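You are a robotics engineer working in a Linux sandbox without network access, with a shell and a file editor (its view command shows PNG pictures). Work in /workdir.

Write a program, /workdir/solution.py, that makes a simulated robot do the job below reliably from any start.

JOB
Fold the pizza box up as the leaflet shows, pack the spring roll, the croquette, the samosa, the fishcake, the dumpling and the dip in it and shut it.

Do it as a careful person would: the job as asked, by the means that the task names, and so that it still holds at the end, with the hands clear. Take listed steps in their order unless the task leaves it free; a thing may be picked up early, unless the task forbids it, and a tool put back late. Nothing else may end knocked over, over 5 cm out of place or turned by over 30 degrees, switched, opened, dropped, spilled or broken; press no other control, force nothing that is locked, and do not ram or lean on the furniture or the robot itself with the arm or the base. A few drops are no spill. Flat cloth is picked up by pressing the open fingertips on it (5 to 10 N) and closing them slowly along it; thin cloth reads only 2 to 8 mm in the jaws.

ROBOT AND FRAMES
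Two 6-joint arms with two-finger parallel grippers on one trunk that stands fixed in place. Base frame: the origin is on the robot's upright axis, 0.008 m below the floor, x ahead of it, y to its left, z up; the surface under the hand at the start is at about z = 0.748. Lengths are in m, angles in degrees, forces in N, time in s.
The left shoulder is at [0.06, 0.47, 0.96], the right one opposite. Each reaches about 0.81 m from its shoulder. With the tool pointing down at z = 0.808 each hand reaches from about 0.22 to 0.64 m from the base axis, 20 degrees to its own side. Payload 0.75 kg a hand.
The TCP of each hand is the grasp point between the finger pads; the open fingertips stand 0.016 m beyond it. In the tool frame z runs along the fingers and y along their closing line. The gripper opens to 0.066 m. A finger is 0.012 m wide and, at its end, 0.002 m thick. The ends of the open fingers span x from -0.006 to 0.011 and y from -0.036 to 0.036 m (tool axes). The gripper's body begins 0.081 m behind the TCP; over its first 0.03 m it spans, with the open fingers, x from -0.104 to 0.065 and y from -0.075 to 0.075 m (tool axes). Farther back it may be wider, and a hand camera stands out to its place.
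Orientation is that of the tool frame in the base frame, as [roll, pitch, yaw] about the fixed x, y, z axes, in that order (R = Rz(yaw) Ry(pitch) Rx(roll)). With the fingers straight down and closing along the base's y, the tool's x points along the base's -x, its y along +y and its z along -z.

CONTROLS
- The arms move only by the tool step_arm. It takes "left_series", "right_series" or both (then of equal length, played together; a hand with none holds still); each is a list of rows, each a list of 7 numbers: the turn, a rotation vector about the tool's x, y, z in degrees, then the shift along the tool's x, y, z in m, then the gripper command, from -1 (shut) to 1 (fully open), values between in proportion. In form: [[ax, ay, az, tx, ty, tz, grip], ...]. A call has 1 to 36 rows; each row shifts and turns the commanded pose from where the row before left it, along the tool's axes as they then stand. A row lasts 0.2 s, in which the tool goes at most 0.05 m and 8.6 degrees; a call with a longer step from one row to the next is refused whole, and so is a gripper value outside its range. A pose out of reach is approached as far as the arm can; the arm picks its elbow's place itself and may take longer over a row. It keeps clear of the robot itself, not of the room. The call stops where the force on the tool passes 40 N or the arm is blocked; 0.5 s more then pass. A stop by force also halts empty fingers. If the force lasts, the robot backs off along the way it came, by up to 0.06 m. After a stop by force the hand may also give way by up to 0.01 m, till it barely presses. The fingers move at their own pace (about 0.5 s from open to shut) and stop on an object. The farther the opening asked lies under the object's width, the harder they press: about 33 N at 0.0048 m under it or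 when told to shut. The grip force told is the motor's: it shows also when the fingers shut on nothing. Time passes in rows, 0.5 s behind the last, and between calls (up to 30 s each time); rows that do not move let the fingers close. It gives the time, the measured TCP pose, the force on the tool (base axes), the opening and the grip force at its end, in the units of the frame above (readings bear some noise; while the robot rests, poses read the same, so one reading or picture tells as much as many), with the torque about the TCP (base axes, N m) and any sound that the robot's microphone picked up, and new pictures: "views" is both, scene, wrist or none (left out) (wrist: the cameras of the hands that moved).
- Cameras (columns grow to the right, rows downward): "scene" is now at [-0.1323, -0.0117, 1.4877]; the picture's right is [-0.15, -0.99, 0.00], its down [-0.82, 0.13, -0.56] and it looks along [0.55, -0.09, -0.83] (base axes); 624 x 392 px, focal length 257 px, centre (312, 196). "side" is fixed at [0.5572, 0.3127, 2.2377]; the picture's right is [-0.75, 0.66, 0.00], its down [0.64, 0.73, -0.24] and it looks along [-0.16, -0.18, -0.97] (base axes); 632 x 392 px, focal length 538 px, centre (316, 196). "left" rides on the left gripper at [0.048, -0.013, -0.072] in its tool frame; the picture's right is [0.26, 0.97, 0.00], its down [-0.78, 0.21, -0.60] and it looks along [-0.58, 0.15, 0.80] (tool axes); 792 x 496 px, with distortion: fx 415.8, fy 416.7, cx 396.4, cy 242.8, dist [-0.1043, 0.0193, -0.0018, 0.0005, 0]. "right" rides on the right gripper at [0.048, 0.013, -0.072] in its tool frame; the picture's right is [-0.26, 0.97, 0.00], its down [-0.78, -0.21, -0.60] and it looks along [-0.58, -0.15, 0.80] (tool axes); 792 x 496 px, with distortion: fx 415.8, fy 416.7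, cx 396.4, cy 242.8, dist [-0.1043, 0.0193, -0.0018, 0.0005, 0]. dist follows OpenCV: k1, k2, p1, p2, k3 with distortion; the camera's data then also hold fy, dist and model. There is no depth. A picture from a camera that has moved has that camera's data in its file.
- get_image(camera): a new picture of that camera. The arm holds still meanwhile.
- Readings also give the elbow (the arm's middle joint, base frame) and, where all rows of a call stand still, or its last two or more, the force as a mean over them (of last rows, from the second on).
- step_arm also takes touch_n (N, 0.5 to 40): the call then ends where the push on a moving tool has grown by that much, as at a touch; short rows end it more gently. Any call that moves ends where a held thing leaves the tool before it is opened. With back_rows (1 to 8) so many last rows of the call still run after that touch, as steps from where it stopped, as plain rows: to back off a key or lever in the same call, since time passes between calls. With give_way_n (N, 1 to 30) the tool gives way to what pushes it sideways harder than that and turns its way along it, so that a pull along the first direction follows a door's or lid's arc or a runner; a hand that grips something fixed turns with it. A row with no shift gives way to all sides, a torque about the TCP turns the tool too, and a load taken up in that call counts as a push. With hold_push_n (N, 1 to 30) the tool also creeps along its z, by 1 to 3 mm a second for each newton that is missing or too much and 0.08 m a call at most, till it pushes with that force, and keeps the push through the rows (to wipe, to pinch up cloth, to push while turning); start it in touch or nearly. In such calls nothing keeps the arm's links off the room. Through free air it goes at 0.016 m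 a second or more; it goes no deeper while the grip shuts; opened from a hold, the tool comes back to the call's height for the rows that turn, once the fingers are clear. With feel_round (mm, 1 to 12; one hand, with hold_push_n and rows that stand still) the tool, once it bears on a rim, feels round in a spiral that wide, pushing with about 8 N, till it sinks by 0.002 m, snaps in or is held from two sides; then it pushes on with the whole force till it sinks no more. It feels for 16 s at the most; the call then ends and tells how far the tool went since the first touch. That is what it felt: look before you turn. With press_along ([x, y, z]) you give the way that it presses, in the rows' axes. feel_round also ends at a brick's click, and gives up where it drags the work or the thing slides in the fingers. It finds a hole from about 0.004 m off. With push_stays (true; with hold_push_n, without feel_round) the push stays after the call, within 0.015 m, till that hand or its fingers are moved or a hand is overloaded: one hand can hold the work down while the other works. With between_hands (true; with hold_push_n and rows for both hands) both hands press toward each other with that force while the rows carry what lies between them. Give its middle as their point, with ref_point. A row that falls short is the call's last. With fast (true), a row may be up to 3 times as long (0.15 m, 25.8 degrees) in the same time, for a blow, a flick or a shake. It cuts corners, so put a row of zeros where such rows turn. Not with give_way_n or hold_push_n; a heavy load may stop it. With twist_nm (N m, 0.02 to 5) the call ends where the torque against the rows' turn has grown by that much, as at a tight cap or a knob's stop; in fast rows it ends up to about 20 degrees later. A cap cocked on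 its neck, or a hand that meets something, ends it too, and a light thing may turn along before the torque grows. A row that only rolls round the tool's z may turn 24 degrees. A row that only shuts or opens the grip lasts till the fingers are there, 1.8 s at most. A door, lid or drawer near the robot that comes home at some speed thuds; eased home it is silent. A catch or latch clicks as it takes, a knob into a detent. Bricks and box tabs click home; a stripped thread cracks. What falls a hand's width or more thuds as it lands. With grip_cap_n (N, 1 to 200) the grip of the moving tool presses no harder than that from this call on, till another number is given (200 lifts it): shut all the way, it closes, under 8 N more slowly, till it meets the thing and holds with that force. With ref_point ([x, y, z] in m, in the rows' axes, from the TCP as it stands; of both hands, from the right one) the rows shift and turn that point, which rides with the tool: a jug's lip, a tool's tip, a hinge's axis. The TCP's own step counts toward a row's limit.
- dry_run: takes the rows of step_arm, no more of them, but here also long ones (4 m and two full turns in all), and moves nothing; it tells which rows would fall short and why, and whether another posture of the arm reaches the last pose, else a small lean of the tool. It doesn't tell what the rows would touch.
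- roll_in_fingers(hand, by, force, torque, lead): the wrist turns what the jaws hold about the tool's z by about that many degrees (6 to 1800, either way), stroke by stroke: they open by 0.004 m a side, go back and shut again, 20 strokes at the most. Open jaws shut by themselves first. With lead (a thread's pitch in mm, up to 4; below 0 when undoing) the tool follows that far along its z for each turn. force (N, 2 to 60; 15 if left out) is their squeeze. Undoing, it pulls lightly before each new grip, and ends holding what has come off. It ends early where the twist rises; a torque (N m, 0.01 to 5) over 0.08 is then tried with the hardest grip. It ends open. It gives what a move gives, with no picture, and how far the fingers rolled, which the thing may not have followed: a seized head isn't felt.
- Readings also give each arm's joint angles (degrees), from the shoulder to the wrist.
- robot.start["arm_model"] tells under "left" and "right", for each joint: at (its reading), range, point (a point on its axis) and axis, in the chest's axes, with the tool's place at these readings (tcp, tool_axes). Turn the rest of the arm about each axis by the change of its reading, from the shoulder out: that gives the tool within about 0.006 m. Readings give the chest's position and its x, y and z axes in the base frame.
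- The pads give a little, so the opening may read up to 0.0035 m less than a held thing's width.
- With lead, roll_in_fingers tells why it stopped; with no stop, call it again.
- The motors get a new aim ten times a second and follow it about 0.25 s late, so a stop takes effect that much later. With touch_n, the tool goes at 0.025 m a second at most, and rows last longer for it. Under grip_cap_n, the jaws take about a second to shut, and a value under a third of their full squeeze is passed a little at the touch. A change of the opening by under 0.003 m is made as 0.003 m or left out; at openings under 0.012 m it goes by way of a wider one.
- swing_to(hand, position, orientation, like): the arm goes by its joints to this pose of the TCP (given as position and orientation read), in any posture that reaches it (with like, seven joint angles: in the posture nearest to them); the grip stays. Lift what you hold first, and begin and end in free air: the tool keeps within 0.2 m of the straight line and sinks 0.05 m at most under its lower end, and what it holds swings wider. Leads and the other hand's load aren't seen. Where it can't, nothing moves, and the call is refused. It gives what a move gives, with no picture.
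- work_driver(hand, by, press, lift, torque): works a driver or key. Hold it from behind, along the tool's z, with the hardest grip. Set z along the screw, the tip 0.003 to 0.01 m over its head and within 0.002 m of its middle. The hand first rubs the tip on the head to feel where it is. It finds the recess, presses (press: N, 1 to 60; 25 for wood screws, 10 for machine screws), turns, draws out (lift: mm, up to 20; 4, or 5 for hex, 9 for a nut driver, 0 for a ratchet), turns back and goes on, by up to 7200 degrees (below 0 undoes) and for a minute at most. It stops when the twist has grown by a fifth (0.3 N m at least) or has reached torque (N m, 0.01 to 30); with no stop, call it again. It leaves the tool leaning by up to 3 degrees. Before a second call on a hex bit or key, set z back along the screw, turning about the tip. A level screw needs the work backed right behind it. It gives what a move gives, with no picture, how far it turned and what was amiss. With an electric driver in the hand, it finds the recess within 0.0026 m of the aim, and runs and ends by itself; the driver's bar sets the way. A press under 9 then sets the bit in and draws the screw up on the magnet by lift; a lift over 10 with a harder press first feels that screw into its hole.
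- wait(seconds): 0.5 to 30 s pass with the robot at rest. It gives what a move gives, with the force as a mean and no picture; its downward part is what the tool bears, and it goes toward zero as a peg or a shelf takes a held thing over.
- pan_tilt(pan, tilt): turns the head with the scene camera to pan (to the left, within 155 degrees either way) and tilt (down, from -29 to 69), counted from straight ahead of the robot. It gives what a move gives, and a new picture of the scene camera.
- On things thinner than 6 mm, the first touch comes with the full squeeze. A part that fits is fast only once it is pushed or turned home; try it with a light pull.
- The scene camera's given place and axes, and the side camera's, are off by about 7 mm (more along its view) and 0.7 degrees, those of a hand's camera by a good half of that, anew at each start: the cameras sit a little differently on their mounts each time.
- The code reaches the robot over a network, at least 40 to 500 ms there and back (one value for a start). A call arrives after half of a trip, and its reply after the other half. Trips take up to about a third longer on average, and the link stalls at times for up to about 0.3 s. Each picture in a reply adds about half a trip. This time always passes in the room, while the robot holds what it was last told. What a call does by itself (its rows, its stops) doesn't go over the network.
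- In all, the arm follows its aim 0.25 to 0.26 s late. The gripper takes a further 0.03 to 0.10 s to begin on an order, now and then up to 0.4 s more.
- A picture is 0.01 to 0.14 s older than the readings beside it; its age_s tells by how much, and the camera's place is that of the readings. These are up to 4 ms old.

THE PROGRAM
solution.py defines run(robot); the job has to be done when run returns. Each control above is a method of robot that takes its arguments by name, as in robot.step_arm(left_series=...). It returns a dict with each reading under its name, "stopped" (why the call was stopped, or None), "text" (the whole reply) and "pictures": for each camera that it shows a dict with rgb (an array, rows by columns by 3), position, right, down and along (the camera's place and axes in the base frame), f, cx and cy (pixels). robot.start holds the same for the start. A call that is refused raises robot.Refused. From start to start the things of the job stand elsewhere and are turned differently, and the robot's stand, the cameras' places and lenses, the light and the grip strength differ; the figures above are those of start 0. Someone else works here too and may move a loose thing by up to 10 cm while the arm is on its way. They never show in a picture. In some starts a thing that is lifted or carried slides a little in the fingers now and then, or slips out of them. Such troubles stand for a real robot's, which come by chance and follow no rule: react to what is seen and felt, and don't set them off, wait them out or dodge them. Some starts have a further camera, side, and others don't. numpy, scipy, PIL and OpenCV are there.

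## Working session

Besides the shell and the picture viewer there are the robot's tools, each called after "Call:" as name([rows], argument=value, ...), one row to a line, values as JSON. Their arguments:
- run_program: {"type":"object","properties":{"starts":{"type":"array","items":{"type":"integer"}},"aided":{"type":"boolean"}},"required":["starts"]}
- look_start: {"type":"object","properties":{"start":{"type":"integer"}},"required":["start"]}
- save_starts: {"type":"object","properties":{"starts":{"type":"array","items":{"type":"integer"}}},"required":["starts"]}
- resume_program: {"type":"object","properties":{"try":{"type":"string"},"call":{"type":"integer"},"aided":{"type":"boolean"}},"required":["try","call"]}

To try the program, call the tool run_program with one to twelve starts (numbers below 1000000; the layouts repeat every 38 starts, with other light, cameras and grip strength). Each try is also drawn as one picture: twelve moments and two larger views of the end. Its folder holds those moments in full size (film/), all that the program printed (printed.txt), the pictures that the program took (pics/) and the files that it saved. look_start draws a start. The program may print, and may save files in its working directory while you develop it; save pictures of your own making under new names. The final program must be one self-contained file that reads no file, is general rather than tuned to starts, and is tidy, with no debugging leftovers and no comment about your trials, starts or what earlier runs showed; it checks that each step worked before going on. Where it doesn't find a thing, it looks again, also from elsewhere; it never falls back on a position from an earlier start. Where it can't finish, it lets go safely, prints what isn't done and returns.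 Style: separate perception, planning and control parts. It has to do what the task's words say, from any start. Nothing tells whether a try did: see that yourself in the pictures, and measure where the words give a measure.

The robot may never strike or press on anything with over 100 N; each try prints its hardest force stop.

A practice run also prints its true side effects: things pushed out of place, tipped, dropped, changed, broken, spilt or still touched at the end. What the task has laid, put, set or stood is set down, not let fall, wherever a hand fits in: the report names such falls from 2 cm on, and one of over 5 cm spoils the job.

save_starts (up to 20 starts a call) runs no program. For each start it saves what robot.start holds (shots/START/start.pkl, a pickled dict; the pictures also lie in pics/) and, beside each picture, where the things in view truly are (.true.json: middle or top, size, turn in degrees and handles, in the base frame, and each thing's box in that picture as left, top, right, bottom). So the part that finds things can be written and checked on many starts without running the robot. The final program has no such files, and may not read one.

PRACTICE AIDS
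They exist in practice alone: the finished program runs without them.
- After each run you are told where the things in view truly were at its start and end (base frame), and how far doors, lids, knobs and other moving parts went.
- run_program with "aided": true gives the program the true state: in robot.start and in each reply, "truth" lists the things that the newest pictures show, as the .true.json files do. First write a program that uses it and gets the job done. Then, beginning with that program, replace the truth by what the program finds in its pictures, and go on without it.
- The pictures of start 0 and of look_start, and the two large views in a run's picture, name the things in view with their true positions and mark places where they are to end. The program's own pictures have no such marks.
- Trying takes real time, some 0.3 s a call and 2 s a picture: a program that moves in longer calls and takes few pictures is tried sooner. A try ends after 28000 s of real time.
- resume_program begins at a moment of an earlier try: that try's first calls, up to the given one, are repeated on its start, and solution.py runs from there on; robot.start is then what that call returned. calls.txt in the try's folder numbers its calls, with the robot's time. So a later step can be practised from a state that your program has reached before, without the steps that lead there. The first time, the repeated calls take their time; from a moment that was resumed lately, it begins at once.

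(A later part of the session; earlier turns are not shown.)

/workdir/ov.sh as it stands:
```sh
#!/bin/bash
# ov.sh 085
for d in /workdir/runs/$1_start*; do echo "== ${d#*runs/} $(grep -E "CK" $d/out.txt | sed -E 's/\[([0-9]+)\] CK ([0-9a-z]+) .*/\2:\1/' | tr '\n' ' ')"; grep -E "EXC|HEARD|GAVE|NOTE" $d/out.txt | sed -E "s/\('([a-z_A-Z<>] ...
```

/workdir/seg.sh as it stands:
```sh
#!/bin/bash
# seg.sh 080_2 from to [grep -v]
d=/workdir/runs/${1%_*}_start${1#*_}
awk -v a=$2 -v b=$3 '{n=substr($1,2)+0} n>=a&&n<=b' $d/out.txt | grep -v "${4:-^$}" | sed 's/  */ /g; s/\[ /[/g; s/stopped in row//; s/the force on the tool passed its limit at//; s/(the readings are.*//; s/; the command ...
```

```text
truly, at the start (base frame, m): pizza box middle [0.392, 0.189, 0.751], turned 5.0 degrees; spring roll middle [0.55, -0.165, 0.771], turned 99.0 degrees; pizza box inside top [0.392, 0.191, 0.752], turned 5.0 degrees; croquette middle [0.478, -0.132, 0.772], turned 90.0 degrees; samosa middle [0.472, -0.218, 0.77], turned 105.0 degrees; fishcake middle [0.398, -0.134, 0.768], turned 95.0 degrees; dumpling middle [0.391, -0.22, 0.772], turned 87.0 degrees; dip middle [0.318, -0.187, 0.775], turned 110.0 degrees; chopping board middle [0.432, -0.176, 0.754], turned 95.0 degrees; pizza box front wall middle [0.403, 0.057, 0.751], turned to -0.0 degrees (shut 90.0, open 0.0); pizza box left front ear middle [0.277, 0.047, 0.751], turned to -0.0 degrees (shut 90.0, open 0.0); pizza box wall top middle [0.406, 0.029, 0.751], turned to -0.0 degrees (shut 90.0, open 0.0); pizza box inner wall middle [0.408, 0.0, 0.751], turned to 0.0 degrees (shut 90.0, open 0.0); pizza box left side middle [0.266, 0.179, 0.751], turned to 0.0 degrees (shut 90.0, open 0.0); pizza box right front ear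 middle [0.53, 0.068, 0.751], turned to -0.0 degrees (shut 90.0, open 0.0); pizza box right side middle [0.519, 0.2, 0.751], turned to 0.0 degrees (shut 90.0, open 0.0)
truly, at the end (base frame, m): pizza box middle [0.328, 0.09, 0.751], turned -16.0 degrees; spring roll middle [0.289, 0.139, 0.764], turned -100.0 degrees; pizza box inside top [0.329, 0.092, 0.752], turned -16.0 degrees; croquette middle [0.385, 0.088, 0.765], turned 71.0 degrees; samosa middle [0.351, 0.143, 0.763], turned 164.0 degrees; fishcake middle [0.327, 0.087, 0.761], turned 49.0 degrees; dumpling middle [0.354, 0.035, 0.765], turned 101.0 degrees; dip middle [0.283, 0.055, 0.768], turned 124.0 degrees; pizza box left back ear middle [0.287, 0.21, 0.776], turned to 89.5 degrees (shut 90.0, open 0.0); pizza box back wall middle [0.358, 0.193, 0.777], turned to 87.4 degrees (shut 90.0, open 0.0); pizza box right back ear middle [0.427, 0.169, 0.777], turned to 89.4 degrees (shut 90.0, open 0.0); pizza box left lid wing middle [0.237, 0.12, 0.784], turned to 93.2 degrees (shut 90.0, open 0.0); pizza box lid middle [0.33, 0.097, 0.804], turned to 91.4 degrees (shut 90.0, open 0.0); pizza box left side middle [0.231, 0.118, 0.777], turned to 90.3 degrees (shut 90.0, open 0.0); chopping board middle [0.432, -0.176, 0.754], turned 95.0 degrees
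truly, parts that move: pizza box front wall turns from 90 (shut) to 0 (open) degrees: -0 at the start, -1.4 to 91.2 on the way, 89.4 at the end; pizza box left front ear turns from 90 (shut) to 0 (open) degrees: -0 at the start, -5.6 to 157.7 on the way, 89.6 at the end; pizza box wall top turns from 90 (shut) to 0 (open) degrees: -0 at the start, -0.1 to 98.6 on the way, 89.6 at the end; pizza box inner wall turns from 90 (shut) to 0 (open) degrees: 0 at the start, 0 to 104.3 on the way, 89.6 at the end; pizza box left side turns from 90 (shut) to 0 (open) degrees: 0 at the start, 0 to 138.1 on the way, 90.3 at the end; pizza box right front ear turns from 90 (shut) to 0 (open) degrees: -0 at the start, -13.2 to 157.1 on the way, 89.6 at the end; pizza box right side turns from 90 (shut) to 0 (open) degrees: 0 at the start, 0 to 141.5 on the way, 89.4 at the end; pizza box back wall turns from 90 (shut) to 0 (open) degrees: -0 at the start, -0.8 to 90.6 on the way, 87.4 at the end

start 19: the program ran to its end; ended at 1833 s after 1041 calls; force stops 0; side effects: none; picture: runs/088_start19/film.png
truly, at the start (base frame, m): pizza box middle [0.362, 0.089, 0.739], turned -7.0 degrees; spring roll middle [0.694, -0.243, 0.759], turned 92.0 degrees; pizza box inside top [0.362, 0.091, 0.74], turned -7.0 degrees; croquette middle [0.627, -0.201, 0.76], turned 83.0 degrees; samosa middle [0.61, -0.286, 0.758], turned 98.0 degrees; fishcake middle [0.547, -0.193, 0.756], turned 88.0 degrees; dumpling middle [0.529, -0.278, 0.76], turned 80.0 degrees; dip middle [0.461, -0.235, 0.763], turned 103.0 degrees; pizza box front wall middle [0.346, -0.042, 0.739], turned to -0.0 degrees (shut 90.0, open 0.0); pizza box left side middle [0.236, 0.104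, 0.739], turned to 0.0 degrees (shut 90.0, open 0.0); pizza box wall top middle [0.343, -0.071, 0.739], turned to -0.0 degrees (shut 90.0, open 0.0); pizza box right side middle [0.488, 0.074, 0.739], turned to 0.0 degrees (shut 90.0, open 0.0); pizza box left front ear middle [0.22, -0.027, 0.739], turned to -0.0 degrees (shut 90.0, open 0.0); pizza box inner wall middle [0.339, -0.099, 0.739], turned to 0.0 degrees (shut 90.0, open 0.0); pizza box back wall middle [0.378, 0.22, 0.739], turned to -0.0 degrees (shut 90.0, open 0.0); pizza box right front ear middle [0.472, -0.058, 0.739], turned to -0.0 degrees (shut 90.0, open 0.0)
truly, at the end (base frame, m): pizza box middle [0.337, 0.079, 0.739], turned 0.0 degrees; spring roll middle [0.285, 0.116, 0.752], turned -91.0 degrees; pizza box inside top [0.337, 0.081, 0.74], turned 0.0 degrees; croquette middle [0.386, 0.094, 0.753], turned 86.0 degrees; samosa middle [0.343, 0.125, 0.751], turned 148.0 degrees; fishcake middle [0.331, 0.074, 0.749], turned 87.0 degrees; dumpling middle [0.374, 0.03, 0.753], turned 77.0 degrees; dip middle [0.301, 0.033, 0.756], turned 101.0 degrees; pizza box left back ear middle [0.265, 0.183, 0.765], turned to 89.5 degrees (shut 90.0, open 0.0); pizza box back wall middle [0.338, 0.187, 0.765], turned to 87.6 degrees (shut 90.0, open 0.0); pizza box right back ear middle [0.411, 0.182, 0.765], turned to 89.4 degrees (shut 90.0, open 0.0); pizza box lid middle [0.337, 0.086, 0.791], turned to 91.8 degrees (shut 90.0, open 0.0)
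truly, parts that move: pizza box front wall turns from 90 (shut) to 0 (open) degrees: -0 at the start, -0.5 to 91.3 on the way, 89.4 at the end; pizza box left side turns from 90 (shut) to 0 (open) degrees: 0 at the start, -0.1 to 139.1 on the way, 89.6 at the end; pizza box wall top turns from 90 (shut) to 0 (open) degrees: -0 at the start, -0.1 to 98.3 on the way, 90.1 at the end; pizza box right side turns from 90 (shut) to 0 (open) degrees: 0 at the start, -0.1 to 141.3 on the way, 89.4 at the end; pizza box left front ear turns from 90 (shut) to 0 (open) degrees: -0 at the start, -7.7 to 158.4 on the way, 89.6 at the end; pizza box inner wall turns from 90 (shut) to 0 (open) degrees: 0 at the start, 0 to 109.6 on the way, 89.1 at the end; pizza box back wall turns from 90 (shut) to 0 (open) degrees: -0 at the start, -0.9 to 90.6 on the way, 87.6 at the end; pizza box right front ear turns from 90 (shut) to 0 (open) degrees: -0 at the start, -11.2 to 156.5 on the way, 89.6 at the end

start 22: the program ran to its end; ended at 2262 s after 1127 calls; force stops 0; side effects: none; picture: runs/088_start22/film.png
truly, at the start (base frame, m): pizza box middle [0.48, 0.208, 0.749], turned -8.0 degrees; spring roll middle [0.429, -0.108, 0.77], turned -137.0 degrees; pizza box inside top [0.481, 0.209, 0.751], turned -8.0 degrees; croquette middle [0.44, -0.186, 0.771], turned -146.0 degrees; samosa middle [0.516, -0.144, 0.768], turned -131.0 degrees; fishcake middle [0.487, -0.252, 0.767], turned -141.0 degrees; dumpling middle [0.562, -0.21, 0.771], turned -149.0 degrees; dip middle [0.575, -0.29, 0.773], turned -126.0 degrees; pizza box left front ear middle [0.337, 0.093, 0.749], turned to -0.0 degrees (shut 90.0, open 0.0); pizza box front wall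 middle [0.463, 0.077, 0.749], turned to -0.0 degrees (shut 90.0, open 0.0); pizza box wall top middle [0.459, 0.048, 0.749], turned to -0.0 degrees (shut 90.0, open 0.0); pizza box inner wall middle [0.455, 0.02, 0.749], turned to 0.0 degrees (shut 90.0, open 0.0); pizza box left side middle [0.354, 0.225, 0.749], turned to 0.0 degrees (shut 90.0, open 0.0); pizza box right front ear middle [0.589, 0.059, 0.749], turned to -0.0 degrees (shut 90.0, open 0.0); pizza box left back ear middle [0.372, 0.355, 0.749], turned to 0.0 degrees (shut 90.0, open 0.0); pizza box right side middle [0.607, 0.191, 0.749], turned to 0.0 degrees (shut 90.0, open 0.0)
truly, at the end (base frame, m): pizza box middle [0.38, 0.109, 0.749], turned -7.0 degrees; spring roll middle [0.332, 0.152, 0.763], turned 86.0 degrees; pizza box inside top [0.38, 0.111, 0.751], turned -7.0 degrees; croquette middle [0.434, 0.124, 0.764], turned -96.0 degrees; samosa middle [0.389, 0.159, 0.761], turned 142.0 degrees; fishcake middle [0.378, 0.109, 0.76], turned -117.0 degrees; dumpling middle [0.411, 0.059, 0.764], turned -156.0 degrees; dip middle [0.336, 0.061, 0.766], turned -133.0 degrees; pizza box left back ear middle [0.32, 0.221, 0.775], turned to 89.5 degrees (shut 90.0, open 0.0); pizza box back wall middle [0.393, 0.216, 0.775], turned to 88.4 degrees (shut 90.0, open 0.0); pizza box right back ear middle [0.465, 0.203, 0.775], turned to 90.1 degrees (shut 90.0, open 0.0); pizza box left lid wing middle [0.285, 0.124, 0.777], turned to 92.9 degrees (shut 90.0, open 0.0); pizza box lid middle [0.381, 0.116, 0.798], turned to 93.1 degrees (shut 90.0, open 0.0); pizza box left side middle [0.279, 0.121, 0.775], turned to 89.5 degrees (shut 90.0, open 0.0); chopping board middle [0.503, -0.2, 0.753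], turned -141.0 degrees
truly, parts that move: pizza box left front ear turns from 90 (shut) to 0 (open) degrees: -0 at the start, -4.5 to 159 on the way, 89.6 at the end; pizza box front wall turns from 90 (shut) to 0 (open) degrees: -0 at the start, -2.3 to 91.3 on the way, 89.4 at the end; pizza box wall top turns from 90 (shut) to 0 (open) degrees: -0 at the start, -0.1 to 98.7 on the way, 90.6 at the end; pizza box inner wall turns from 90 (shut) to 0 (open) degrees: 0 at the start, 0 to 105.2 on the way, 88.6 at the end; pizza box left side turns from 90 (shut) to 0 (open) degrees: 0 at the start, -0.1 to 137.6 on the way, 89.5 at the end; pizza box right front ear turns from 90 (shut) to 0 (open) degrees: -0 at the start, -10.9 to 158.5 on the way, 89.6 at the end; pizza box left back ear turns from 90 (shut) to 0 (open) degrees: 0 at the start, -4.8 to 159.1 on the way, 89.5 at the end; pizza box right side turns from 90 (shut) to 0 (open) degrees: 0 at the start, -0.1 to 140.4 on the way, 89.5 at the end

start 24: the program ran to its end; ended at 1941 s after 1092 calls; force stops 2, the hardest at 40 N; side effects: none; picture: runs/088_start24/film.png
truly, at the start (base frame, m): pizza box middle [0.437, 0.231, 0.75], turned -9.0 degrees; spring roll middle [0.666, -0.233, 0.771], turned 96.0 degrees; pizza box inside top [0.437, 0.233, 0.752], turned -9.0 degrees; croquette middle [0.596, -0.196, 0.772], turned 87.0 degrees; samosa middle [0.585, -0.282, 0.769], turned 102.0 degrees; fishcake middle [0.516, -0.194, 0.768], turned 92.0 degrees; dumpling middle [0.504, -0.279, 0.772], turned 84.0 degrees; dip middle [0.433, -0.242, 0.774], turned 107.0 degrees; pizza box left front ear middle [0.292, 0.119, 0.75], turned to -0.0 degrees (shut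 90.0, open 0.0); chopping board middle [0.548, -0.237, 0.754], turned 92.0 degrees; pizza box wall top middle [0.413, 0.072, 0.75], turned to -0.0 degrees (shut 90.0, open 0.0); pizza box front wall middle [0.417, 0.1, 0.75], turned to -0.0 degrees (shut 90.0, open 0.0); pizza box inner wall middle [0.408, 0.044, 0.75], turned to 0.0 degrees (shut 90.0, open 0.0); pizza box left side middle [0.311, 0.25, 0.75], turned to 0.0 degrees (shut 90.0, open 0.0); pizza box right front ear middle [0.543, 0.081, 0.75], turned to -0.0 degrees (shut 90.0, open 0.0); pizza box left back ear middle [0.332, 0.381, 0.75], turned to 0.0 degrees (shut 90.0, open 0.0)
truly, at the end (base frame, m): pizza box middle [0.338, 0.078, 0.75], turned 0.0 degrees; spring roll middle [0.287, 0.114, 0.764], turned -89.0 degrees; pizza box inside top [0.338, 0.08, 0.752], turned 0.0 degrees; croquette middle [0.391, 0.096, 0.765], turned 87.0 degrees; samosa middle [0.339, 0.126, 0.762], turned 150.0 degrees; fishcake middle [0.336, 0.072, 0.761], turned 92.0 degrees; dumpling middle [0.379, 0.025, 0.765], turned 82.0 degrees; dip middle [0.301, 0.034, 0.767], turned 107.0 degrees; pizza box back wall middle [0.338, 0.185, 0.776], turned to 89.1 degrees (shut 90.0, open 0.0); pizza box left back ear middle [0.265, 0.18, 0.776], turned to 92.7 degrees (shut 90.0, open 0.0); pizza box right back ear middle [0.411, 0.179, 0.776], turned to 93.3 degrees (shut 90.0, open 0.0); pizza box lid middle [0.338, 0.084, 0.798], turned to 92.8 degrees (shut 90.0, open 0.0); chopping board middle [0.548, -0.237, 0.754], turned 92.0 degrees
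truly, parts that move: pizza box left front ear turns from 90 (shut) to 0 (open) degrees: -0 at the start, -3.6 to 158 on the way, 89.6 at the end; pizza box wall top turns from 90 (shut) to 0 (open) degrees: -0 at the start, -0.1 to 98.5 on the way, 90.2 at the end; pizza box front wall turns from 90 (shut) to 0 (open) degrees: -0 at the start, -1.6 to 91.3 on the way, 89.4 at the end; pizza box inner wall turns from 90 (shut) to 0 (open) degrees: 0 at the start, 0 to 106.3 on the way, 89 at the end; pizza box left side turns from 90 (shut) to 0 (open) degrees: 0 at the start, 0 to 137.1 on the way, 89.6 at the end; pizza box right front ear turns from 90 (shut) to 0 (open) degrees: -0 at the start, -11.2 to 156.5 on the way, 89.6 at the end; pizza box left back ear turns from 90 (shut) to 0 (open) degrees: 0 at the start, -4.1 to 158.8 on the way, 92.7 at the end; pizza box back wall turns from 90 (shut) to 0 (open) degrees: -0 at the start, -0.8 to 90.6 on the way, 89.1 at the end
Trying to fold the sides up: the left arm was stopped in row 6 (left hand): the force on the tool passed its limit at 40 N (the readings are from after the stop); the commanded pose is now the measured one
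Trying to fold the sides up: the left arm was stopped in row 3 (left hand): the force on the tool passed its limit at 40 N (the readings are from after the stop); the commanded pose is now the measured one

start 26: the program ran to its end; ended at 1955 s after 1045 calls; force stops 0; side effects: none; picture: runs/088_start26/film.png
truly, at the start (base frame, m): pizza box middle [0.399, 0.163, 0.751], turned -16.0 degrees; spring roll middle [0.489, -0.131, 0.771], turned -173.0 degrees; pizza box inside top [0.4, 0.164, 0.752], turned -16.0 degrees; croquette middle [0.453, -0.201, 0.772], turned 178.0 degrees; samosa middle [0.539, -0.212, 0.77], turned -167.0 degrees; fishcake middle [0.452, -0.282, 0.768], turned -177.0 degrees; dumpling middle [0.537, -0.292, 0.772], turned 175.0 degrees; dip middle [0.501, -0.364, 0.775], turned -162.0 degrees; pizza box left front ear middle [0.24, 0.071, 0.751], turned to -0.0 degrees (shut 90.0, open 0.0); pizza box wall top middle [0.354, 0.008, 0.751], turned to -0.0 degrees (shut 90.0, open 0.0); pizza box front wall middle [0.362, 0.036, 0.751], turned to -0.0 degrees (shut 90.0, open 0.0); pizza box inner wall middle [0.346, -0.019, 0.751], turned to 0.0 degrees (shut 90.0, open 0.0); chopping board middle [0.495, -0.249, 0.754], turned -177.0 degrees; pizza box left side middle [0.277, 0.198, 0.751], turned to 0.0 degrees (shut 90.0, open 0.0); pizza box right front ear middle [0.484, 0.0, 0.751], turned to -0.0 degrees (shut 90.0, open 0.0); pizza box right side middle [0.521, 0.127, 0.751], turned to 0.0 degrees (shut 90.0, open 0.0)
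truly, at the end (base frame, m): pizza box middle [0.341, 0.075, 0.751], turned 0.0 degrees; spring roll middle [0.29, 0.108, 0.764], turned -84.0 degrees; croquette middle [0.394, 0.098, 0.765], turned 87.0 degrees; samosa middle [0.343, 0.123, 0.763], turned 149.0 degrees; fishcake middle [0.338, 0.068, 0.761], turned -179.0 degrees; dumpling middle [0.381, 0.022, 0.765], turned 173.0 degrees; dip middle [0.306, 0.031, 0.768], turned -164.0 degrees; pizza box left back ear middle [0.269, 0.179, 0.777], turned to 89.8 degrees (shut 90.0, open 0.0); pizza box back wall middle [0.342, 0.182, 0.776], turned to 88.2 degrees (shut 90.0, open 0.0); pizza box right back ear middle [0.415, 0.178, 0.777], turned to 89.8 degrees (shut 90.0, open 0.0); chopping board middle [0.495, -0.249, 0.754], turned -177.0 degrees; pizza box lid middle [0.341, 0.081, 0.8], turned to 92.7 degrees (shut 90.0, open 0.0); pizza box left lid wing middle [0.245, 0.079, 0.78], turned to 92.7 degrees (shut 90.0, open 0.0)
truly, parts that move: pizza box left front ear turns from 90 (shut) to 0 (open) degrees: -0 at the start, -5.3 to 158.8 on the way, 89.6 at the end; pizza box wall top turns from 90 (shut) to 0 (open) degrees: -0 at the start, -0.1 to 97.6 on the way, 91.3 at the end; pizza box front wall turns from 90 (shut) to 0 (open) degrees: -0 at the start, -0.5 to 91.4 on the way, 89.4 at the end; pizza box inner wall turns from 90 (shut) to 0 (open) degrees: 0 at the start, 0 to 108.8 on the way, 87.9 at the end; pizza box left side turns from 90 (shut) to 0 (open) degrees: 0 at the start, 0 to 138 on the way, 89.4 at the end; pizza box right front ear turns from 90 (shut) to 0 (open) degrees: -0 at the start, -11.2 to 159.2 on the way, 89.6 at the end; pizza box right side turns from 90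 (shut) to 0 (open) degrees: 0 at the start, -0.1 to 141.3 on the way, 89.5 at the end; pizza box left back ear turns from 90 (shut) to 0 (open) degrees: 0 at the start, -5.7 to 159.2 on the way, 89.8 at the end

start 28: the program ran to its end; ended at 857 s after 488 calls; force stops 0; side effects: none; picture: runs/088_start28/film.png
truly, at the start (base frame, m): pizza box middle [0.429, 0.052, 0.75], turned -6.0 degrees; spring roll middle [0.372, -0.303, 0.77], turned -76.0 degrees; pizza box inside top [0.429, 0.054, 0.751], turned -6.0 degrees; croquette middle [0.446, -0.33, 0.771], turned -85.0 degrees; samosa middle [0.445, -0.243, 0.769], turned -70.0 degrees; fishcake middle [0.526, -0.321, 0.767], turned -80.0 degrees; dumpling middle [0.525, -0.235, 0.771], turned -88.0 degrees; dip middle [0.601, -0.262, 0.774], turned -65.0 degrees; chopping board middle [0.488, -0.282, 0.753], turned -80.0 degrees; pizza box left front ear middle [0.288, -0.066, 0.75], turned to -0.0 degrees (shut 90.0, open 0.0); pizza box left side middle [0.302, 0.066, 0.75], turned to 0.0 degrees (shut 90.0, open 0.0); pizza box front wall middle [0.414, -0.08, 0.75], turned to -0.0 degrees (shut 90.0, open 0.0); pizza box wall top middle [0.411, -0.108, 0.75], turned to -0.0 degrees (shut 90.0, open 0.0); pizza box inner wall middle [0.408, -0.136, 0.75], turned to 0.0 degrees (shut 90.0, open 0.0); pizza box left back ear middle [0.317, 0.197, 0.75], turned to 0.0 degrees (shut 90.0, open 0.0); pizza box back wall middle [0.443, 0.183, 0.75], turned to -0.0 degrees (shut 90.0, open 0.0)
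truly, at the end (base frame, m): pizza box middle [0.439, 0.063, 0.75], turned 40.0 degrees; spring roll middle [0.373, -0.304, 0.77], turned -77.0 degrees; pizza box inside top [0.438, 0.064, 0.751], turned 40.0 degrees; croquette middle [0.447, -0.332, 0.771], turned -86.0 degrees; samosa middle [0.447, -0.246, 0.769], turned -71.0 degrees; fishcake middle [0.527, -0.324, 0.767], turned -81.0 degrees; dumpling middle [0.528, -0.238, 0.771], turned -88.0 degrees; dip middle [0.603, -0.266, 0.774], turned -66.0 degrees; pizza box lid flap middle [0.195, 0.356, 0.75], turned to 0.1 degrees (shut 90.0, open 0.0); pizza box right lid wing middle [0.361, 0.34, 0.75], turned to 0.1 degrees (shut 90.0, open 0.0); pizza box lid middle [0.273, 0.262, 0.75], turned to 0.0 degrees (shut 90.0, open 0.0); pizza box right back ear middle [0.435, 0.23, 0.775], turned to 1.6 degrees (shut 90.0, open 0.0); chopping board middle [0.49, -0.285, 0.753], turned -81.0 degrees; pizza box left lid wing middle [0.181, 0.189, 0.75], turned to 0.1 degrees (shut 90.0, open 0.0); pizza box back wall middle [0.355, 0.164, 0.75], turned to -0.0 degrees (shut 90.0, open 0.0); pizza box left back ear middle [0.275, 0.097, 0.775], turned to 2.4 degrees (shut 90.0, open 0.0)
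truly, parts that move: pizza box left front ear turns from 90 (shut) to 0 (open) degrees: -0 at the start, -5.9 to 155.9 on the way, 92.4 at the end; pizza box left side turns from 90 (shut) to 0 (open) degrees: 0 at the start, 0 to 138.4 on the way, 82.6 at the end; pizza box front wall turns from 90 (shut) to 0 (open) degrees: -0 at the start, -0 to 0.9 on the way, 0.5 at the end; pizza box wall top turns from 90 (shut) to 0 (open) degrees: -0 at the start, -0 to 0.4 on the way, 0.3 at the end; pizza box inner wall turns from 90 (shut) to 0 (open) degrees: 0 at the start, 0 to 0.3 on the way, 0.2 at the end; pizza box left back ear turns from 90 (shut) to 0 (open) degrees: 0 at the start, -6.4 to 49.6 on the way, 2.4 at the end; pizza box back wall turns from 90 (shut) to 0 (open) degrees: -0 at the start, -3.9 to 1 on the way, -0 at the end; pizza box right front ear turns from 90 (shut) to 0 (open) degrees: -0 at the start, -5.8 to 0.9 on the way, -0.9 at the end
Trying to fold the ears in: there is no place to which the box can be moved for the next step
Trying to fold the ears in: there is no place to which the box can be moved for the next step
Trying to fold the ears in: there is no place to which the box can be moved for the next step
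Trying to fold the ears in: there is no place to which the box can be moved for the next step
Trying to fold the ears in: there is no place to which the box can be moved for the next step
Trying to fold the ears in: there is no place to which the box can be moved for the next step

start 29: the program ran to its end; ended at 1815 s after 894 calls; force stops 0; side effects: none; picture: runs/088_start29/film.png
truly, at the start (base frame, m): pizza box middle [0.435, 0.151, 0.751], turned -13.0 degrees; spring roll middle [0.685, -0.272, 0.771], turned 102.0 degrees; pizza box inside top [0.436, 0.152, 0.752], turned -13.0 degrees; croquette middle [0.612, -0.242, 0.772], turned 93.0 degrees; samosa middle [0.61, -0.329, 0.769], turned 108.0 degrees; fishcake middle [0.532, -0.249, 0.768], turned 98.0 degrees; dumpling middle [0.53, -0.335, 0.772], turned 90.0 degrees; dip middle [0.455, -0.306, 0.775], turned 113.0 degrees; pizza box left front ear middle [0.281, 0.051, 0.751], turned to -0.0 degrees (shut 90.0, open 0.0); pizza box wall top middle [0.398, -0.006, 0.751], turned to -0.0 degrees (shut 90.0, open 0.0); pizza box front wall middle [0.405, 0.022, 0.751], turned to -0.0 degrees (shut 90.0, open 0.0); pizza box inner wall middle [0.392, -0.034, 0.751], turned to 0.0 degrees (shut 90.0, open 0.0); pizza box left side middle [0.312, 0.18, 0.751], turned to 0.0 degrees (shut 90.0, open 0.0); chopping board middle [0.568, -0.289, 0.754], turned 98.0 degrees; pizza box right front ear middle [0.528, -0.008, 0.751], turned to -0.0 degrees (shut 90.0, open 0.0); pizza box left back ear middle [0.342, 0.308, 0.751], turned to 0.0 degrees (shut 90.0, open 0.0)
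truly, at the end (base frame, m): pizza box middle [0.349, 0.202, 0.751], turned 3.0 degrees; spring roll middle [0.685, -0.272, 0.771], turned 102.0 degrees; pizza box inside top [0.349, 0.204, 0.752], turned 3.0 degrees; croquette middle [0.612, -0.242, 0.772], turned 93.0 degrees; samosa middle [0.61, -0.329, 0.769], turned 108.0 degrees; fishcake middle [0.532, -0.249, 0.768], turned 98.0 degrees; dumpling middle [0.53, -0.335, 0.772], turned 90.0 degrees; dip middle [0.455, -0.306, 0.775], turned 113.0 degrees; pizza box lid flap middle [0.331, 0.503, 0.943], turned to 0.6 degrees (shut 90.0, open 0.0); pizza box lid middle [0.336, 0.42, 0.853], turned to 15.6 degrees (shut 90.0, open 0.0); pizza box left lid wing middle [0.219, 0.416, 0.855], turned to 0.0 degrees (shut 90.0, open 0.0); pizza box right lid wing middle [0.453, 0.43, 0.855], turned to -0.9 degrees (shut 90.0, open 0.0); pizza box left back ear middle [0.271, 0.3, 0.775], turned to 92.7 degrees (shut 90.0, open 0.0); pizza box back wall middle [0.342, 0.33, 0.764], turned to 31.9 degrees (shut 90.0, open 0.0); pizza box right back ear middle [0.416, 0.308, 0.777], turned to 93.1 degrees (shut 90.0, open 0.0); pizza box left side middle [0.249, 0.196, 0.776], turned to 91.4 degrees (shut 90.0, open 0.0)
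truly, parts that move: pizza box left front ear turns from 90 (shut) to 0 (open) degrees: -0 at the start, -0.3 to 158.2 on the way, 89.6 at the end; pizza box wall top turns from 90 (shut) to 0 (open) degrees: -0 at the start, -0 to 98.2 on the way, 89.8 at the end; pizza box front wall turns from 90 (shut) to 0 (open) degrees: -0 at the start, -3.1 to 90.6 on the way, 89.4 at the end; pizza box inner wall turns from 90 (shut) to 0 (open) degrees: 0 at the start, 0 to 109.7 on the way, 89.4 at the end; pizza box left side turns from 90 (shut) to 0 (open) degrees: 0 at the start, -0.1 to 130.7 on the way, 91.4 at the end; pizza box right front ear turns from 90 (shut) to 0 (open) degrees: -0 at the start, -10.4 to 157.1 on the way, 89.6 at the end; pizza box left back ear turns from 90 (shut) to 0 (open) degrees: 0 at the start, -1.2 to 158.6 on the way, 92.7 at the end; pizza box right side turns from 90 (shut) to 0 (open) degrees: 0 at the start, -0.1 to 140.9 on the way, 89.2 at the end
Trying to fold the wings in: the left arm has no free route
Trying to fold the wings in: the left hand missed the card
Trying to fold the wings in: the box was not seen clearly
Trying to fold the wings in: the left hand missed the card
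Trying to fold the wings in: the card slipped out of the jaws
Trying to fold the wings in: the left hand missed the card

start 30: the program ran to its end; ended at 2041 s after 1123 calls; force stops 0; side effects: none; picture: runs/088_start30/film.png
truly, at the start (base frame, m): pizza box middle [0.316, 0.162, 0.737], turned 10.0 degrees; spring roll middle [0.434, -0.255, 0.757], turned -64.0 degrees; pizza box inside top [0.316, 0.164, 0.738], turned 10.0 degrees; croquette middle [0.512, -0.267, 0.758], turned -73.0 degrees; samosa middle [0.494, -0.181, 0.756], turned -58.0 degrees; fishcake middle [0.588, -0.241, 0.754], turned -68.0 degrees; dumpling middle [0.571, -0.157, 0.758], turned -76.0 degrees; dip middle [0.651, -0.168, 0.761], turned -53.0 degrees; pizza box front wall middle [0.339, 0.032, 0.737], turned to -0.0 degrees (shut 90.0, open 0.0); pizza box wall top middle [0.344, 0.004, 0.737], turned to -0.0 degrees (shut 90.0, open 0.0); pizza box inner wall middle [0.349, -0.024, 0.737], turned to 0.0 degrees (shut 90.0, open 0.0); pizza box right front ear middle [0.464, 0.054, 0.737], turned to -0.0 degrees (shut 90.0, open 0.0); chopping board middle [0.544, -0.211, 0.74], turned -68.0 degrees; pizza box left front ear middle [0.214, 0.01, 0.737], turned to -0.0 degrees (shut 90.0, open 0.0); pizza box right side middle [0.441, 0.184, 0.737], turned to 0.0 degrees (shut 90.0, open 0.0); pizza box left side middle [0.191, 0.14, 0.737], turned to 0.0 degrees (shut 90.0, open 0.0)
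truly, at the end (base frame, m): pizza box middle [0.353, 0.065, 0.737], turned -1.0 degrees; spring roll middle [0.306, 0.104, 0.75], turned 95.0 degrees; pizza box inside top [0.353, 0.067, 0.738], turned -1.0 degrees; croquette middle [0.407, 0.081, 0.751], turned -93.0 degrees; samosa middle [0.355, 0.124, 0.749], turned -29.0 degrees; fishcake middle [0.349, 0.055, 0.747], turned -70.0 degrees; dumpling middle [0.39, 0.005, 0.751], turned -77.0 degrees; dip middle [0.317, 0.013, 0.754], turned 7.0 degrees; pizza box left back ear middle [0.282, 0.17, 0.762], turned to 89.5 degrees (shut 90.0, open 0.0); pizza box back wall middle [0.355, 0.172, 0.763], turned to 87.8 degrees (shut 90.0, open 0.0); pizza box right back ear middle [0.428, 0.167, 0.763], turned to 89.6 degrees (shut 90.0, open 0.0)
truly, parts that move: pizza box front wall turns from 90 (shut) to 0 (open) degrees: -0 at the start, -3.1 to 91.3 on the way, 89.4 at the end; pizza box wall top turns from 90 (shut) to 0 (open) degrees: -0 at the start, -0 to 98.8 on the way, 90.6 at the end; pizza box inner wall turns from 90 (shut) to 0 (open) degrees: 0 at the start, 0 to 109.1 on the way, 88.6 at the end; pizza box right front ear turns from 90 (shut) to 0 (open) degrees: -0 at the start, -10.3 to 154.1 on the way, 89.6 at the end; pizza box left front ear turns from 90 (shut) to 0 (open) degrees: -0 at the start, -6.5 to 158.3 on the way, 89.6 at the end; pizza box right side turns from 90 (shut) to 0 (open) degrees: 0 at the start, -0.1 to 140.9 on the way, 89.5 at the end; pizza box left side turns from 90 (shut) to 0 (open) degrees: 0 at the start, -0.1 to 138.6 on the way, 90.5 at the end; pizza box back wall turns from 90 (shut) to 0 (open) degrees: -0 at the start, -0.5 to 90.6 on the way, 87.8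 at the end
Trying to raise the back wall: the box was not seen clearly

start 31: the program ran to its end; ended at 1917 s after 994 calls; force stops 0; side effects: none; picture: runs/088_start31/film.png
truly, at the start (base frame, m): pizza box middle [0.406, 0.104, 0.738], turned -2.0 degrees; spring roll middle [0.353, -0.173, 0.759], turned -171.0 degrees; pizza box inside top [0.406, 0.106, 0.74], turned -2.0 degrees; croquette middle [0.319, -0.244, 0.76], turned -180.0 degrees; samosa middle [0.406, -0.251, 0.757], turned -165.0 degrees; fishcake middle [0.321, -0.324, 0.756], turned -175.0 degrees; dumpling middle [0.407, -0.332, 0.76], turned 177.0 degrees; dip middle [0.373, -0.405, 0.762], turned -160.0 degrees; pizza box left front ear middle [0.275, -0.024, 0.738], turned to -0.0 degrees (shut 90.0, open 0.0); pizza box left side middle [0.279, 0.108, 0.738], turned to 0.0 degrees (shut 90.0, open 0.0); pizza box front wall middle [0.402, -0.028, 0.738], turned to -0.0 degrees (shut 90.0, open 0.0); pizza box wall top middle [0.401, -0.057, 0.738], turned to -0.0 degrees (shut 90.0, open 0.0); pizza box inner wall middle [0.4, -0.086, 0.738], turned to 0.0 degrees (shut 90.0, open 0.0); pizza box left back ear middle [0.284, 0.24, 0.738], turned to 0.0 degrees (shut 90.0, open 0.0); pizza box right front ear middle [0.529, -0.033, 0.738], turned to -0.0 degrees (shut 90.0, open 0.0); pizza box right side middle [0.533, 0.099, 0.738], turned to 0.0 degrees (shut 90.0, open 0.0)
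truly, at the end (base frame, m): pizza box middle [0.398, 0.036, 0.738], turned 9.0 degrees; pizza box inside top [0.398, 0.038, 0.74], turned 9.0 degrees; croquette middle [0.447, 0.064, 0.753], turned -87.0 degrees; samosa middle [0.393, 0.086, 0.75], turned 152.0 degrees; fishcake middle [0.396, 0.03, 0.749], turned 132.0 degrees; dumpling middle [0.444, -0.01, 0.753], turned -176.0 degrees; dip middle [0.374, -0.014, 0.755], turned -151.0 degrees; chopping board middle [0.364, -0.292, 0.742], turned -176.0 degrees; pizza box back wall middle [0.381, 0.142, 0.764], turned to 88.4 degrees (shut 90.0, open 0.0); pizza box left back ear middle [0.31, 0.124, 0.764], turned to 94.5 degrees (shut 90.0, open 0.0); pizza box right back ear middle [0.455, 0.147, 0.764], turned to 95.0 degrees (shut 90.0, open 0.0)
truly, parts that move: pizza box left front ear turns from 90 (shut) to 0 (open) degrees: -0 at the start, -3.6 to 158.3 on the way, 89.6 at the end; pizza box left side turns from 90 (shut) to 0 (open) degrees: 0 at the start, -0.1 to 136.9 on the way, 89.6 at the end; pizza box front wall turns from 90 (shut) to 0 (open) degrees: -0 at the start, -1.4 to 91.3 on the way, 89.4 at the end; pizza box wall top turns from 90 (shut) to 0 (open) degrees: -0 at the start, -0.1 to 98.5 on the way, 90.2 at the end; pizza box inner wall turns from 90 (shut) to 0 (open) degrees: 0 at the start, -0.1 to 106 on the way, 89 at the end; pizza box left back ear turns from 90 (shut) to 0 (open) degrees: 0 at the start, -3.4 to 157.9 on the way, 94.5 at the end; pizza box right front ear turns from 90 (shut) to 0 (open) degrees: -0 at the start, -10.9 to 157.3 on the way, 89.6 at the end; pizza box right side turns from 90 (shut) to 0 (open) degrees: 0 at the start, 0 to 140.4 on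 the way, 89.6 at the end
```

```bash
cd /workdir; ./ov.sh 088 7
```

```text
== 088_start11 0:62 1:423 2:536 3:641 4:721 5:768 6:788 7:809 8:839 9:866 10:888 11:915 12:945 13:972 14:1060 end:1060 
[359] EXC [fold_sides, pry_up, pry_once, lean_to, move, follow] Setback('the left arm was  1 (left hand):  40 N 
[623] HEARD click, click
== 088_start16 0:61 1:434 2:572 3:807 4:882 5:930 6:954 7:979 8:1009 9:1035 10:1063 11:1090 12:1113 13:1140 14:1223 end:1223 
[794] HEARD click, click
== 088_start17 0:61 1:419 2:551 3:647 4:716 5:761 6:785 7:809 8:840 9:867 10:896 11:922 12:952 13:983 14:1070 end:1070 
[333] EXC [fold_sides, pry_up, pry_once, lean_to, move, follow] Setback('the left arm was  3 (left hand):  40 N 
[631] HEARD click, click
== 088_start18 0:62 1:377 2:486 3:586 4:674 5:715 6:734 7:755 8:786 9:815 10:867 11:894 12:919 13:942 14:1028 end:1028 
[568] HEARD click, click
== 088_start19 0:61 1:363 2:498 3:616 4:682 5:723 6:747 7:772 8:830 9:857 10:885 11:910 12:932 13:955 14:1041 end:1041 
[611] HEARD click, click
== 088_start22 0:60 1:424 2:534 3:654 4:719 5:763 6:782 7:804 8:830 9:880 10:934 11:984 12:1016 13:1044 14:1127 end:1127 
[634] HEARD click, click
== 088_start24 0:61 1:432 2:565 3:664 4:729 5:771 6:791 7:812 8:868 9:900 10:924 11:950 12:985 13:1009 14:1092 end:1092 
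[290] EXC [fold_sides, pry_up, pry_once, lean_to, move, follow] Setback('the left arm was  6 (left hand):  40 N 
[315] EXC [fold_sides, pry_up, pry_once, lean_to, move, follow] Setback('the left arm was  3 (left hand):  40 N 
[648] HEARD click, click
[707] NOTE the left forearm leant on something, up to 7 N 
== 088_start26 0:61 1:423 2:536 3:634 4:699 5:742 6:773 7:793 8:826 9:853 10:877 11:898 12:927 13:957 14:1045 end:1045 
[615] HEARD click, click
[677] NOTE the left forearm leant on something, up to 11 N 
== 088_start28 0:61 1:381 end:488 
[439] EXC [fold_ears, get_ready, move_box, find_move] Setback('there is no place to which the box can be moved for the next step')
[454] EXC [fold_ears, get_ready, move_box, find_move] Setback('there is no place to which the box can be moved for the next step')
[462] EXC [fold_ears, get_ready, move_box, find_move] Setback('there is no place to which the box can be moved for the next step')
[470] EXC [fold_ears, get_ready, move_box, find_move] Setback('there is no place to which the box can be moved for the next step')
[478] EXC [fold_ears, get_ready, move_box, find_move] Setback('there is no place to which the box can be moved for the next step')
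[486] EXC [fold_ears, get_ready, move_box, find_move] Setback('there is no place to which the box can be moved for the next step')
[488] GAVE UP fold the ears in
== 088_start29 0:61 1:355 2:468 3:580 4:641 end:894 
[562] HEARD click, click
[652] EXC [fold_wings, get_ready, hover, look, travel, route] Setback('the left arm has no free route')
[679] NOTE right hand out of reach, approached as far as the arm can row 3 (row 3: the arm would meet the robot's body; short by 0.004 m and 0.0 degrees)
[691] EXC [fold_wings, twist, grip_card] Setback('the left hand missed the card')
[718] NOTE right hand out of reach, approached as far as the arm can row 3 (row 3: the arm would meet the robot's body; short by 0.006 m and 1.0 degrees)
[769] EXC [fold_wings, raise_back_wall, leave_lid, stand_back, look, track_box] Setback('the box was not seen clearly')
[796] NOTE right hand out of reach, approached as far as the arm can row 3 (row 3: the arm would meet the robot's body; short by 0.007 m and 1.0 degrees)
== 088_start30 0:62 1:416 2:547 3:644 4:788 5:830 6:850 7:876 8:909 9:939 10:965 11:987 12:1018 13:1040 14:1123 end:1123 
[625] HEARD click, click
[656] NOTE right hand out of reach, approached as far as the arm can row 3 (row 3: the arm would meet the robot's body; short by 0.006 m and 1.0 degrees)
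[657] NOTE right hand out of reach, approached as far as the arm can row 1 (row 1: the arm would meet the robot's body; short by 0.007 m and 1.0 degrees)
[658] NOTE right hand out of reach, approached as far as the arm can row 1 (row 1: the arm would meet the robot's body; short by 0.01 m and 1.0 degrees)
[682] NOTE the left forearm leant on something, up to 5 N 
[685] NOTE the left forearm leant on something, up to 9 N 
[721] EXC [raise_back_wall, leave_lid, stand_back, look, track_box] Setback('the box was not seen clearly')
== 088_start31 0:60 1:384 2:493 3:611 4:673 5:714 6:733 7:755 8:784 9:810 10:832 11:858 12:888 13:914 14:994 end:994 
[593] HEARD click, click
[651] NOTE the left forearm leant on something, up to 8 N 
```

```bash
cd /workdir; W=170 ./seg.sh 088_28 55 456 "\] \[" | cut -c1-150 | grep -v "^\[[0-9]*\] look.*t0$"
```

```text
[57] foods 0 spr82:? cro83:? sam88:? fis86:? dum87:? dip84:?
[61] CK 0 t=134 real=176
[66] ready l[nbe,0,0,1] l[ns,-0.1,-9,1]
[81] snap 429 53 750 y-6 t0 nbe7 F-1,3,5 g40.9
[89] look 2 box 435 47 y-5.6 err 3 0 -1 0.4 t0 nbe=7/8
[89] ready l[nbe,0,0,1] l[ns,-0.1,-9,1]
[107] snap 432 47 750 y-6 t0 nbe50 F-3,7,12 g54.3
[115] look 3 box 436 42 y-5.5 err 3 -1 -1 0.5 t0 nbe=26/26
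[120] ready l[ns,-0.1,-9,1]
[135] snap 437 42 750 y-6 t0 ns34 nbe39 F-4,3,12 g46.0
[143] look 5 box 438 42 y-6.2 err 3 0 -1 -0.2 t0 ns=13/16
[148] ready l[ns,0,0,1]
[161] snap 437 41 750 y-6 t0 ns55 nbe26 F-6,6,15 g45.8
[169] look 7 box 444 44 y-5.8 err 7 4 -1 0.2 t0 ns=17/30
[174] look 8 box 444 43 y-5.8 err 7 3 -1 0.2 t0 !ns=17/30
[174] ready l[ns,-0.04,0,1]
[187] snap 436 41 751 y-6 t1 bw-3 ns102 nbe23 F-5,3,16 g27.0
[195] look 9 box 443 42 y-6.6 err 2 1 -1 0.4 t0 ns=59/59
[200] ready l[ns,-0.05,-20,1]
[209] snap 447 40 750 y-6 t0 ns138 nfe-6 nbe-6 F-6,3,4 g1.9
[216] look 11 box 445 39 y-6.0 err 2 0 -1 0.0 t0 ns=82/82
[216] MOVE l[ns,0,0,-1] to 400 50 48
[232] look 13 box 401 49 y47.3 err 2 0 -1 0.3 t0 ns=83/82
[237] ready l[fbe,0,0,-1] l[fs,0.1,9,1]
[254] snap 401 47 750 y47 t0 ns82 nbe2 fbe42 F-6,6,10 g55.3
[262] look 15 box 405 43 y47.5 err 1 -1 -1 0.5 t0 fbe=21/21
[267] ready l[fs,0.1,9,1]
[285] snap 404 42 750 y48 t0 ns82 nbe2 fs34 fbe40 F-3,5,19 g46.9
[293] look 17 box 409 41 y48.7 err 3 -1 -1 -0.3 t0 fs=15/15
[298] ready l[fs,0.07,0,1]
[311] snap 406 39 750 y49 t0 ns82 nbe2 fs55 fbe21 F-3,5,18 g45.8
[319] look 19 box 410 36 y48.9 err 2 -2 -1 -0.1 t0 fs=29/30
[319] ready l[fs,0.07,0,1]
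[331] snap 406 35 750 y49 t0 ns82 nbe2 fs74 fbe21 F-2,5,16 g37.2
[339] look 20 box 408 34 y49.3 err 2 -1 -1 0.3 t0 fs=43/43
[339] ready l[fs,0.07,0,1]
[351] snap 406 35 750 y49 t0 ns82 nbe2 fs99 fbe18 F-4,3,17 g37.0
[359] look 21 box 409 33 y49.7 err 2 -1 -1 -0.3 t0 fs=57/58
[364] ready l[fs,0.05,0,1]
[374] snap 408 31 750 y51 t0 ns82 nbe2 fs138 ffe-6 fbe-6 F-2,6,4 g2.1
[381] look 23 box 414 35 y50.6 err 2 0 -1 -0.4 t0 fs=83/82
[381] CK 1 t=663 real=794
[381] MOVE r[ns,0,0,1] to 438 62 40
[401] look 25 box 436 63 y39.7 err -3 1 -1 -0.3 t0 ns=84/82 fs=82/82
[418] ready r[nfe,-0.005,-90,-1,0.04] l[0.07,90,0.3,0]
[425] snap 440 62 752 y40 t1 nfe156 F8,6,-2 g2.1
[432] look 28 FAIL the near side was not seen clearly box 437 64 y39.7 err -3 2 -1 -0.3 t0 ns=84/83 nfe=90/92
[436] look 29 box 442 63 y39.9 err 2 1 -1 -0.1 t0 ns=84/83 nfe=94/92
[439] MOVE there is no place to which the box can be moved for the next step
[439] EXC [('fold_ears', 2126), ('get_ready', 1915), ('move_box', 1978), ('find_move', 1399)] Setback('there is no place to which the box can be moved
[454] MOVE there is no place to which the box can be moved for the next step
[454] EXC [('fold_ears', 2126), ('get_ready', 1915), ('move_box', 1978), ('find_move', 1399)] Setback('there is no place to which the box can be moved
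```

```bash
cd /workdir; W=190 ./seg.sh 088_29 580 800 | sed -E 's/ (nbe|fbe|fw|wt|iw)-?[0-9]+//g' | cut -c1-160 | head -50
```

```text
[580] CK 3 t=998 real=1249
[587] look 36 box 353 180 y4.0 err 4 0 0 -0.0 t0
[597] look 37 box 355 181 y3.0 err 5 0 -6 -1.0 t5
[597] ready l[0,0] r[ns,0.05,25,1]
[603] snap 348 178 767 y4 t9 l-2 F3,8,-4 g1.7
[606] snap 348 177 767 y4 t9 l-2 F3,3,-3 g0.0
[612] snap 352 178 757 y3 t4 bw44 l12 ns92 F-1,0,1 g0.0
[618] snap 349 177 773 y4 t12 bw26 l7 F3,7,-4 g1.7
[621] snap 353 174 774 y3 t10 bw45 F3,0,-6 g0.0
[626] snap 353 178 754 y3 t2 bw61 l13 ns91 F2,1,-3 g0.0
[631] snap 354 177 758 y2 t5 bw79 l6 ns92 F2,4,-2 g0.0
[641] look 38 box 357 177 y2.1 err 3 0 -7 0.1 t5 bw=38 l=-3
[641] CK 4 t=1105 real=1416
[647] look 39 FAIL the box was not seen clearly box 357 177 y2.1 err 4 0 -7 0.1 t5
[652] look 40 FAIL the box was not seen clearly box 357 177 y2.1 err 4 -1 -6 0.1 t5
[652] EXC [('fold_wings', 2278), ('get_ready', 1923), ('hover', 1902), ('look', 1871), ('travel', 1843), ('route', 1431)] Setback('the left arm has no free rout
[667] look 41 box 355 178 y3.4 err 6 -1 0 -0.6 t0
[672] look 42 box 354 178 y3.3 err 5 -1 0 -0.7 t0
[679] NOTE right hand out of reach, approached as far as the arm can row 3 (row 3: the arm would meet the robot's body; short by 0.004 m and 0.0 degrees)
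[685] look 43 box 341 173 y2.4 err -6 -6 -6 -0.6 t5
[685] ready l[fwg,0.054,75,-1,0.037] r[ns,0.05,25,1]
[691] grip gap 0.0003
[691] EXC [('fold_wings', 2280), ('twist', 2116), ('grip_card', 1763)] Setback('the left hand missed the card')
[707] look 44 box 350 181 y3.5 err 5 0 0 -0.5 t0 bw=4/3 l=14/14 fwg=-1/1
[713] look 45 box 350 179 y3.5 err 5 -2 0 -0.5 t0
[718] NOTE right hand out of reach, approached as far as the arm can row 3 (row 3: the arm would meet the robot's body; short by 0.006 m and 1.0 degrees)
[723] look 46 box 351 171 y2.4 err 6 -11 -6 -0.6 t5 !l=6/14
[723] ready l[0,0] r[ns,0.05,25,-1]
[726] snap 345 182 757 y3 t5 bw36 l27 ns92 F-2,-1,3 g0.0
[732] snap 345 179 778 y3 t12 bw19 ns91 F2,7,-4 g1.7
[735] snap 349 178 780 y3 t12 bw40 F2,0,-4 g0.0
[740] snap 349 178 754 y2 t3 bw53 ns92 F3,1,-4 g0.0
[745] snap 351 175 761 y1 t7 bw91 ns92 F0,6,-2 g0.0
[755] look 47 FAIL the box was not seen clearly box 351 171 y2.4 err 1 -4 -9 1.4 t7 bw=52 l=14
[760] look 48 FAIL the box was not seen clearly box 351 171 y2.4 err 1 -5 -9 1.4 t7 bw=52 l=14
[764] look 49 FAIL the back wall was not seen clearly box 351 171 y2.4 err 2 -5 -8 1.4 t6 bw=52 l=14/18
[769] look 50 FAIL the box was not seen clearly box 351 171 y2.4 err 2 -6 -8 1.4 t6 bw=52 l=14/18
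[769] EXC [('fold_wings', 2277), ('raise_back_wall', 2271), ('leave_lid', 2250), ('stand_back', 1885), ('look', 1862), ('track_box', 936)] Setback('the box was 
[785] look 51 box 352 182 y2.3 err 6 -1 0 -0.7 t0 bw=38/37 l=16/18
[790] look 52 box 352 182 y2.3 err 6 -1 0 -0.7 t0
[796] NOTE right hand out of reach, approached as far as the arm can row 3 (row 3: the arm would meet the robot's body; short by 0.007 m and 1.0 degrees)
```

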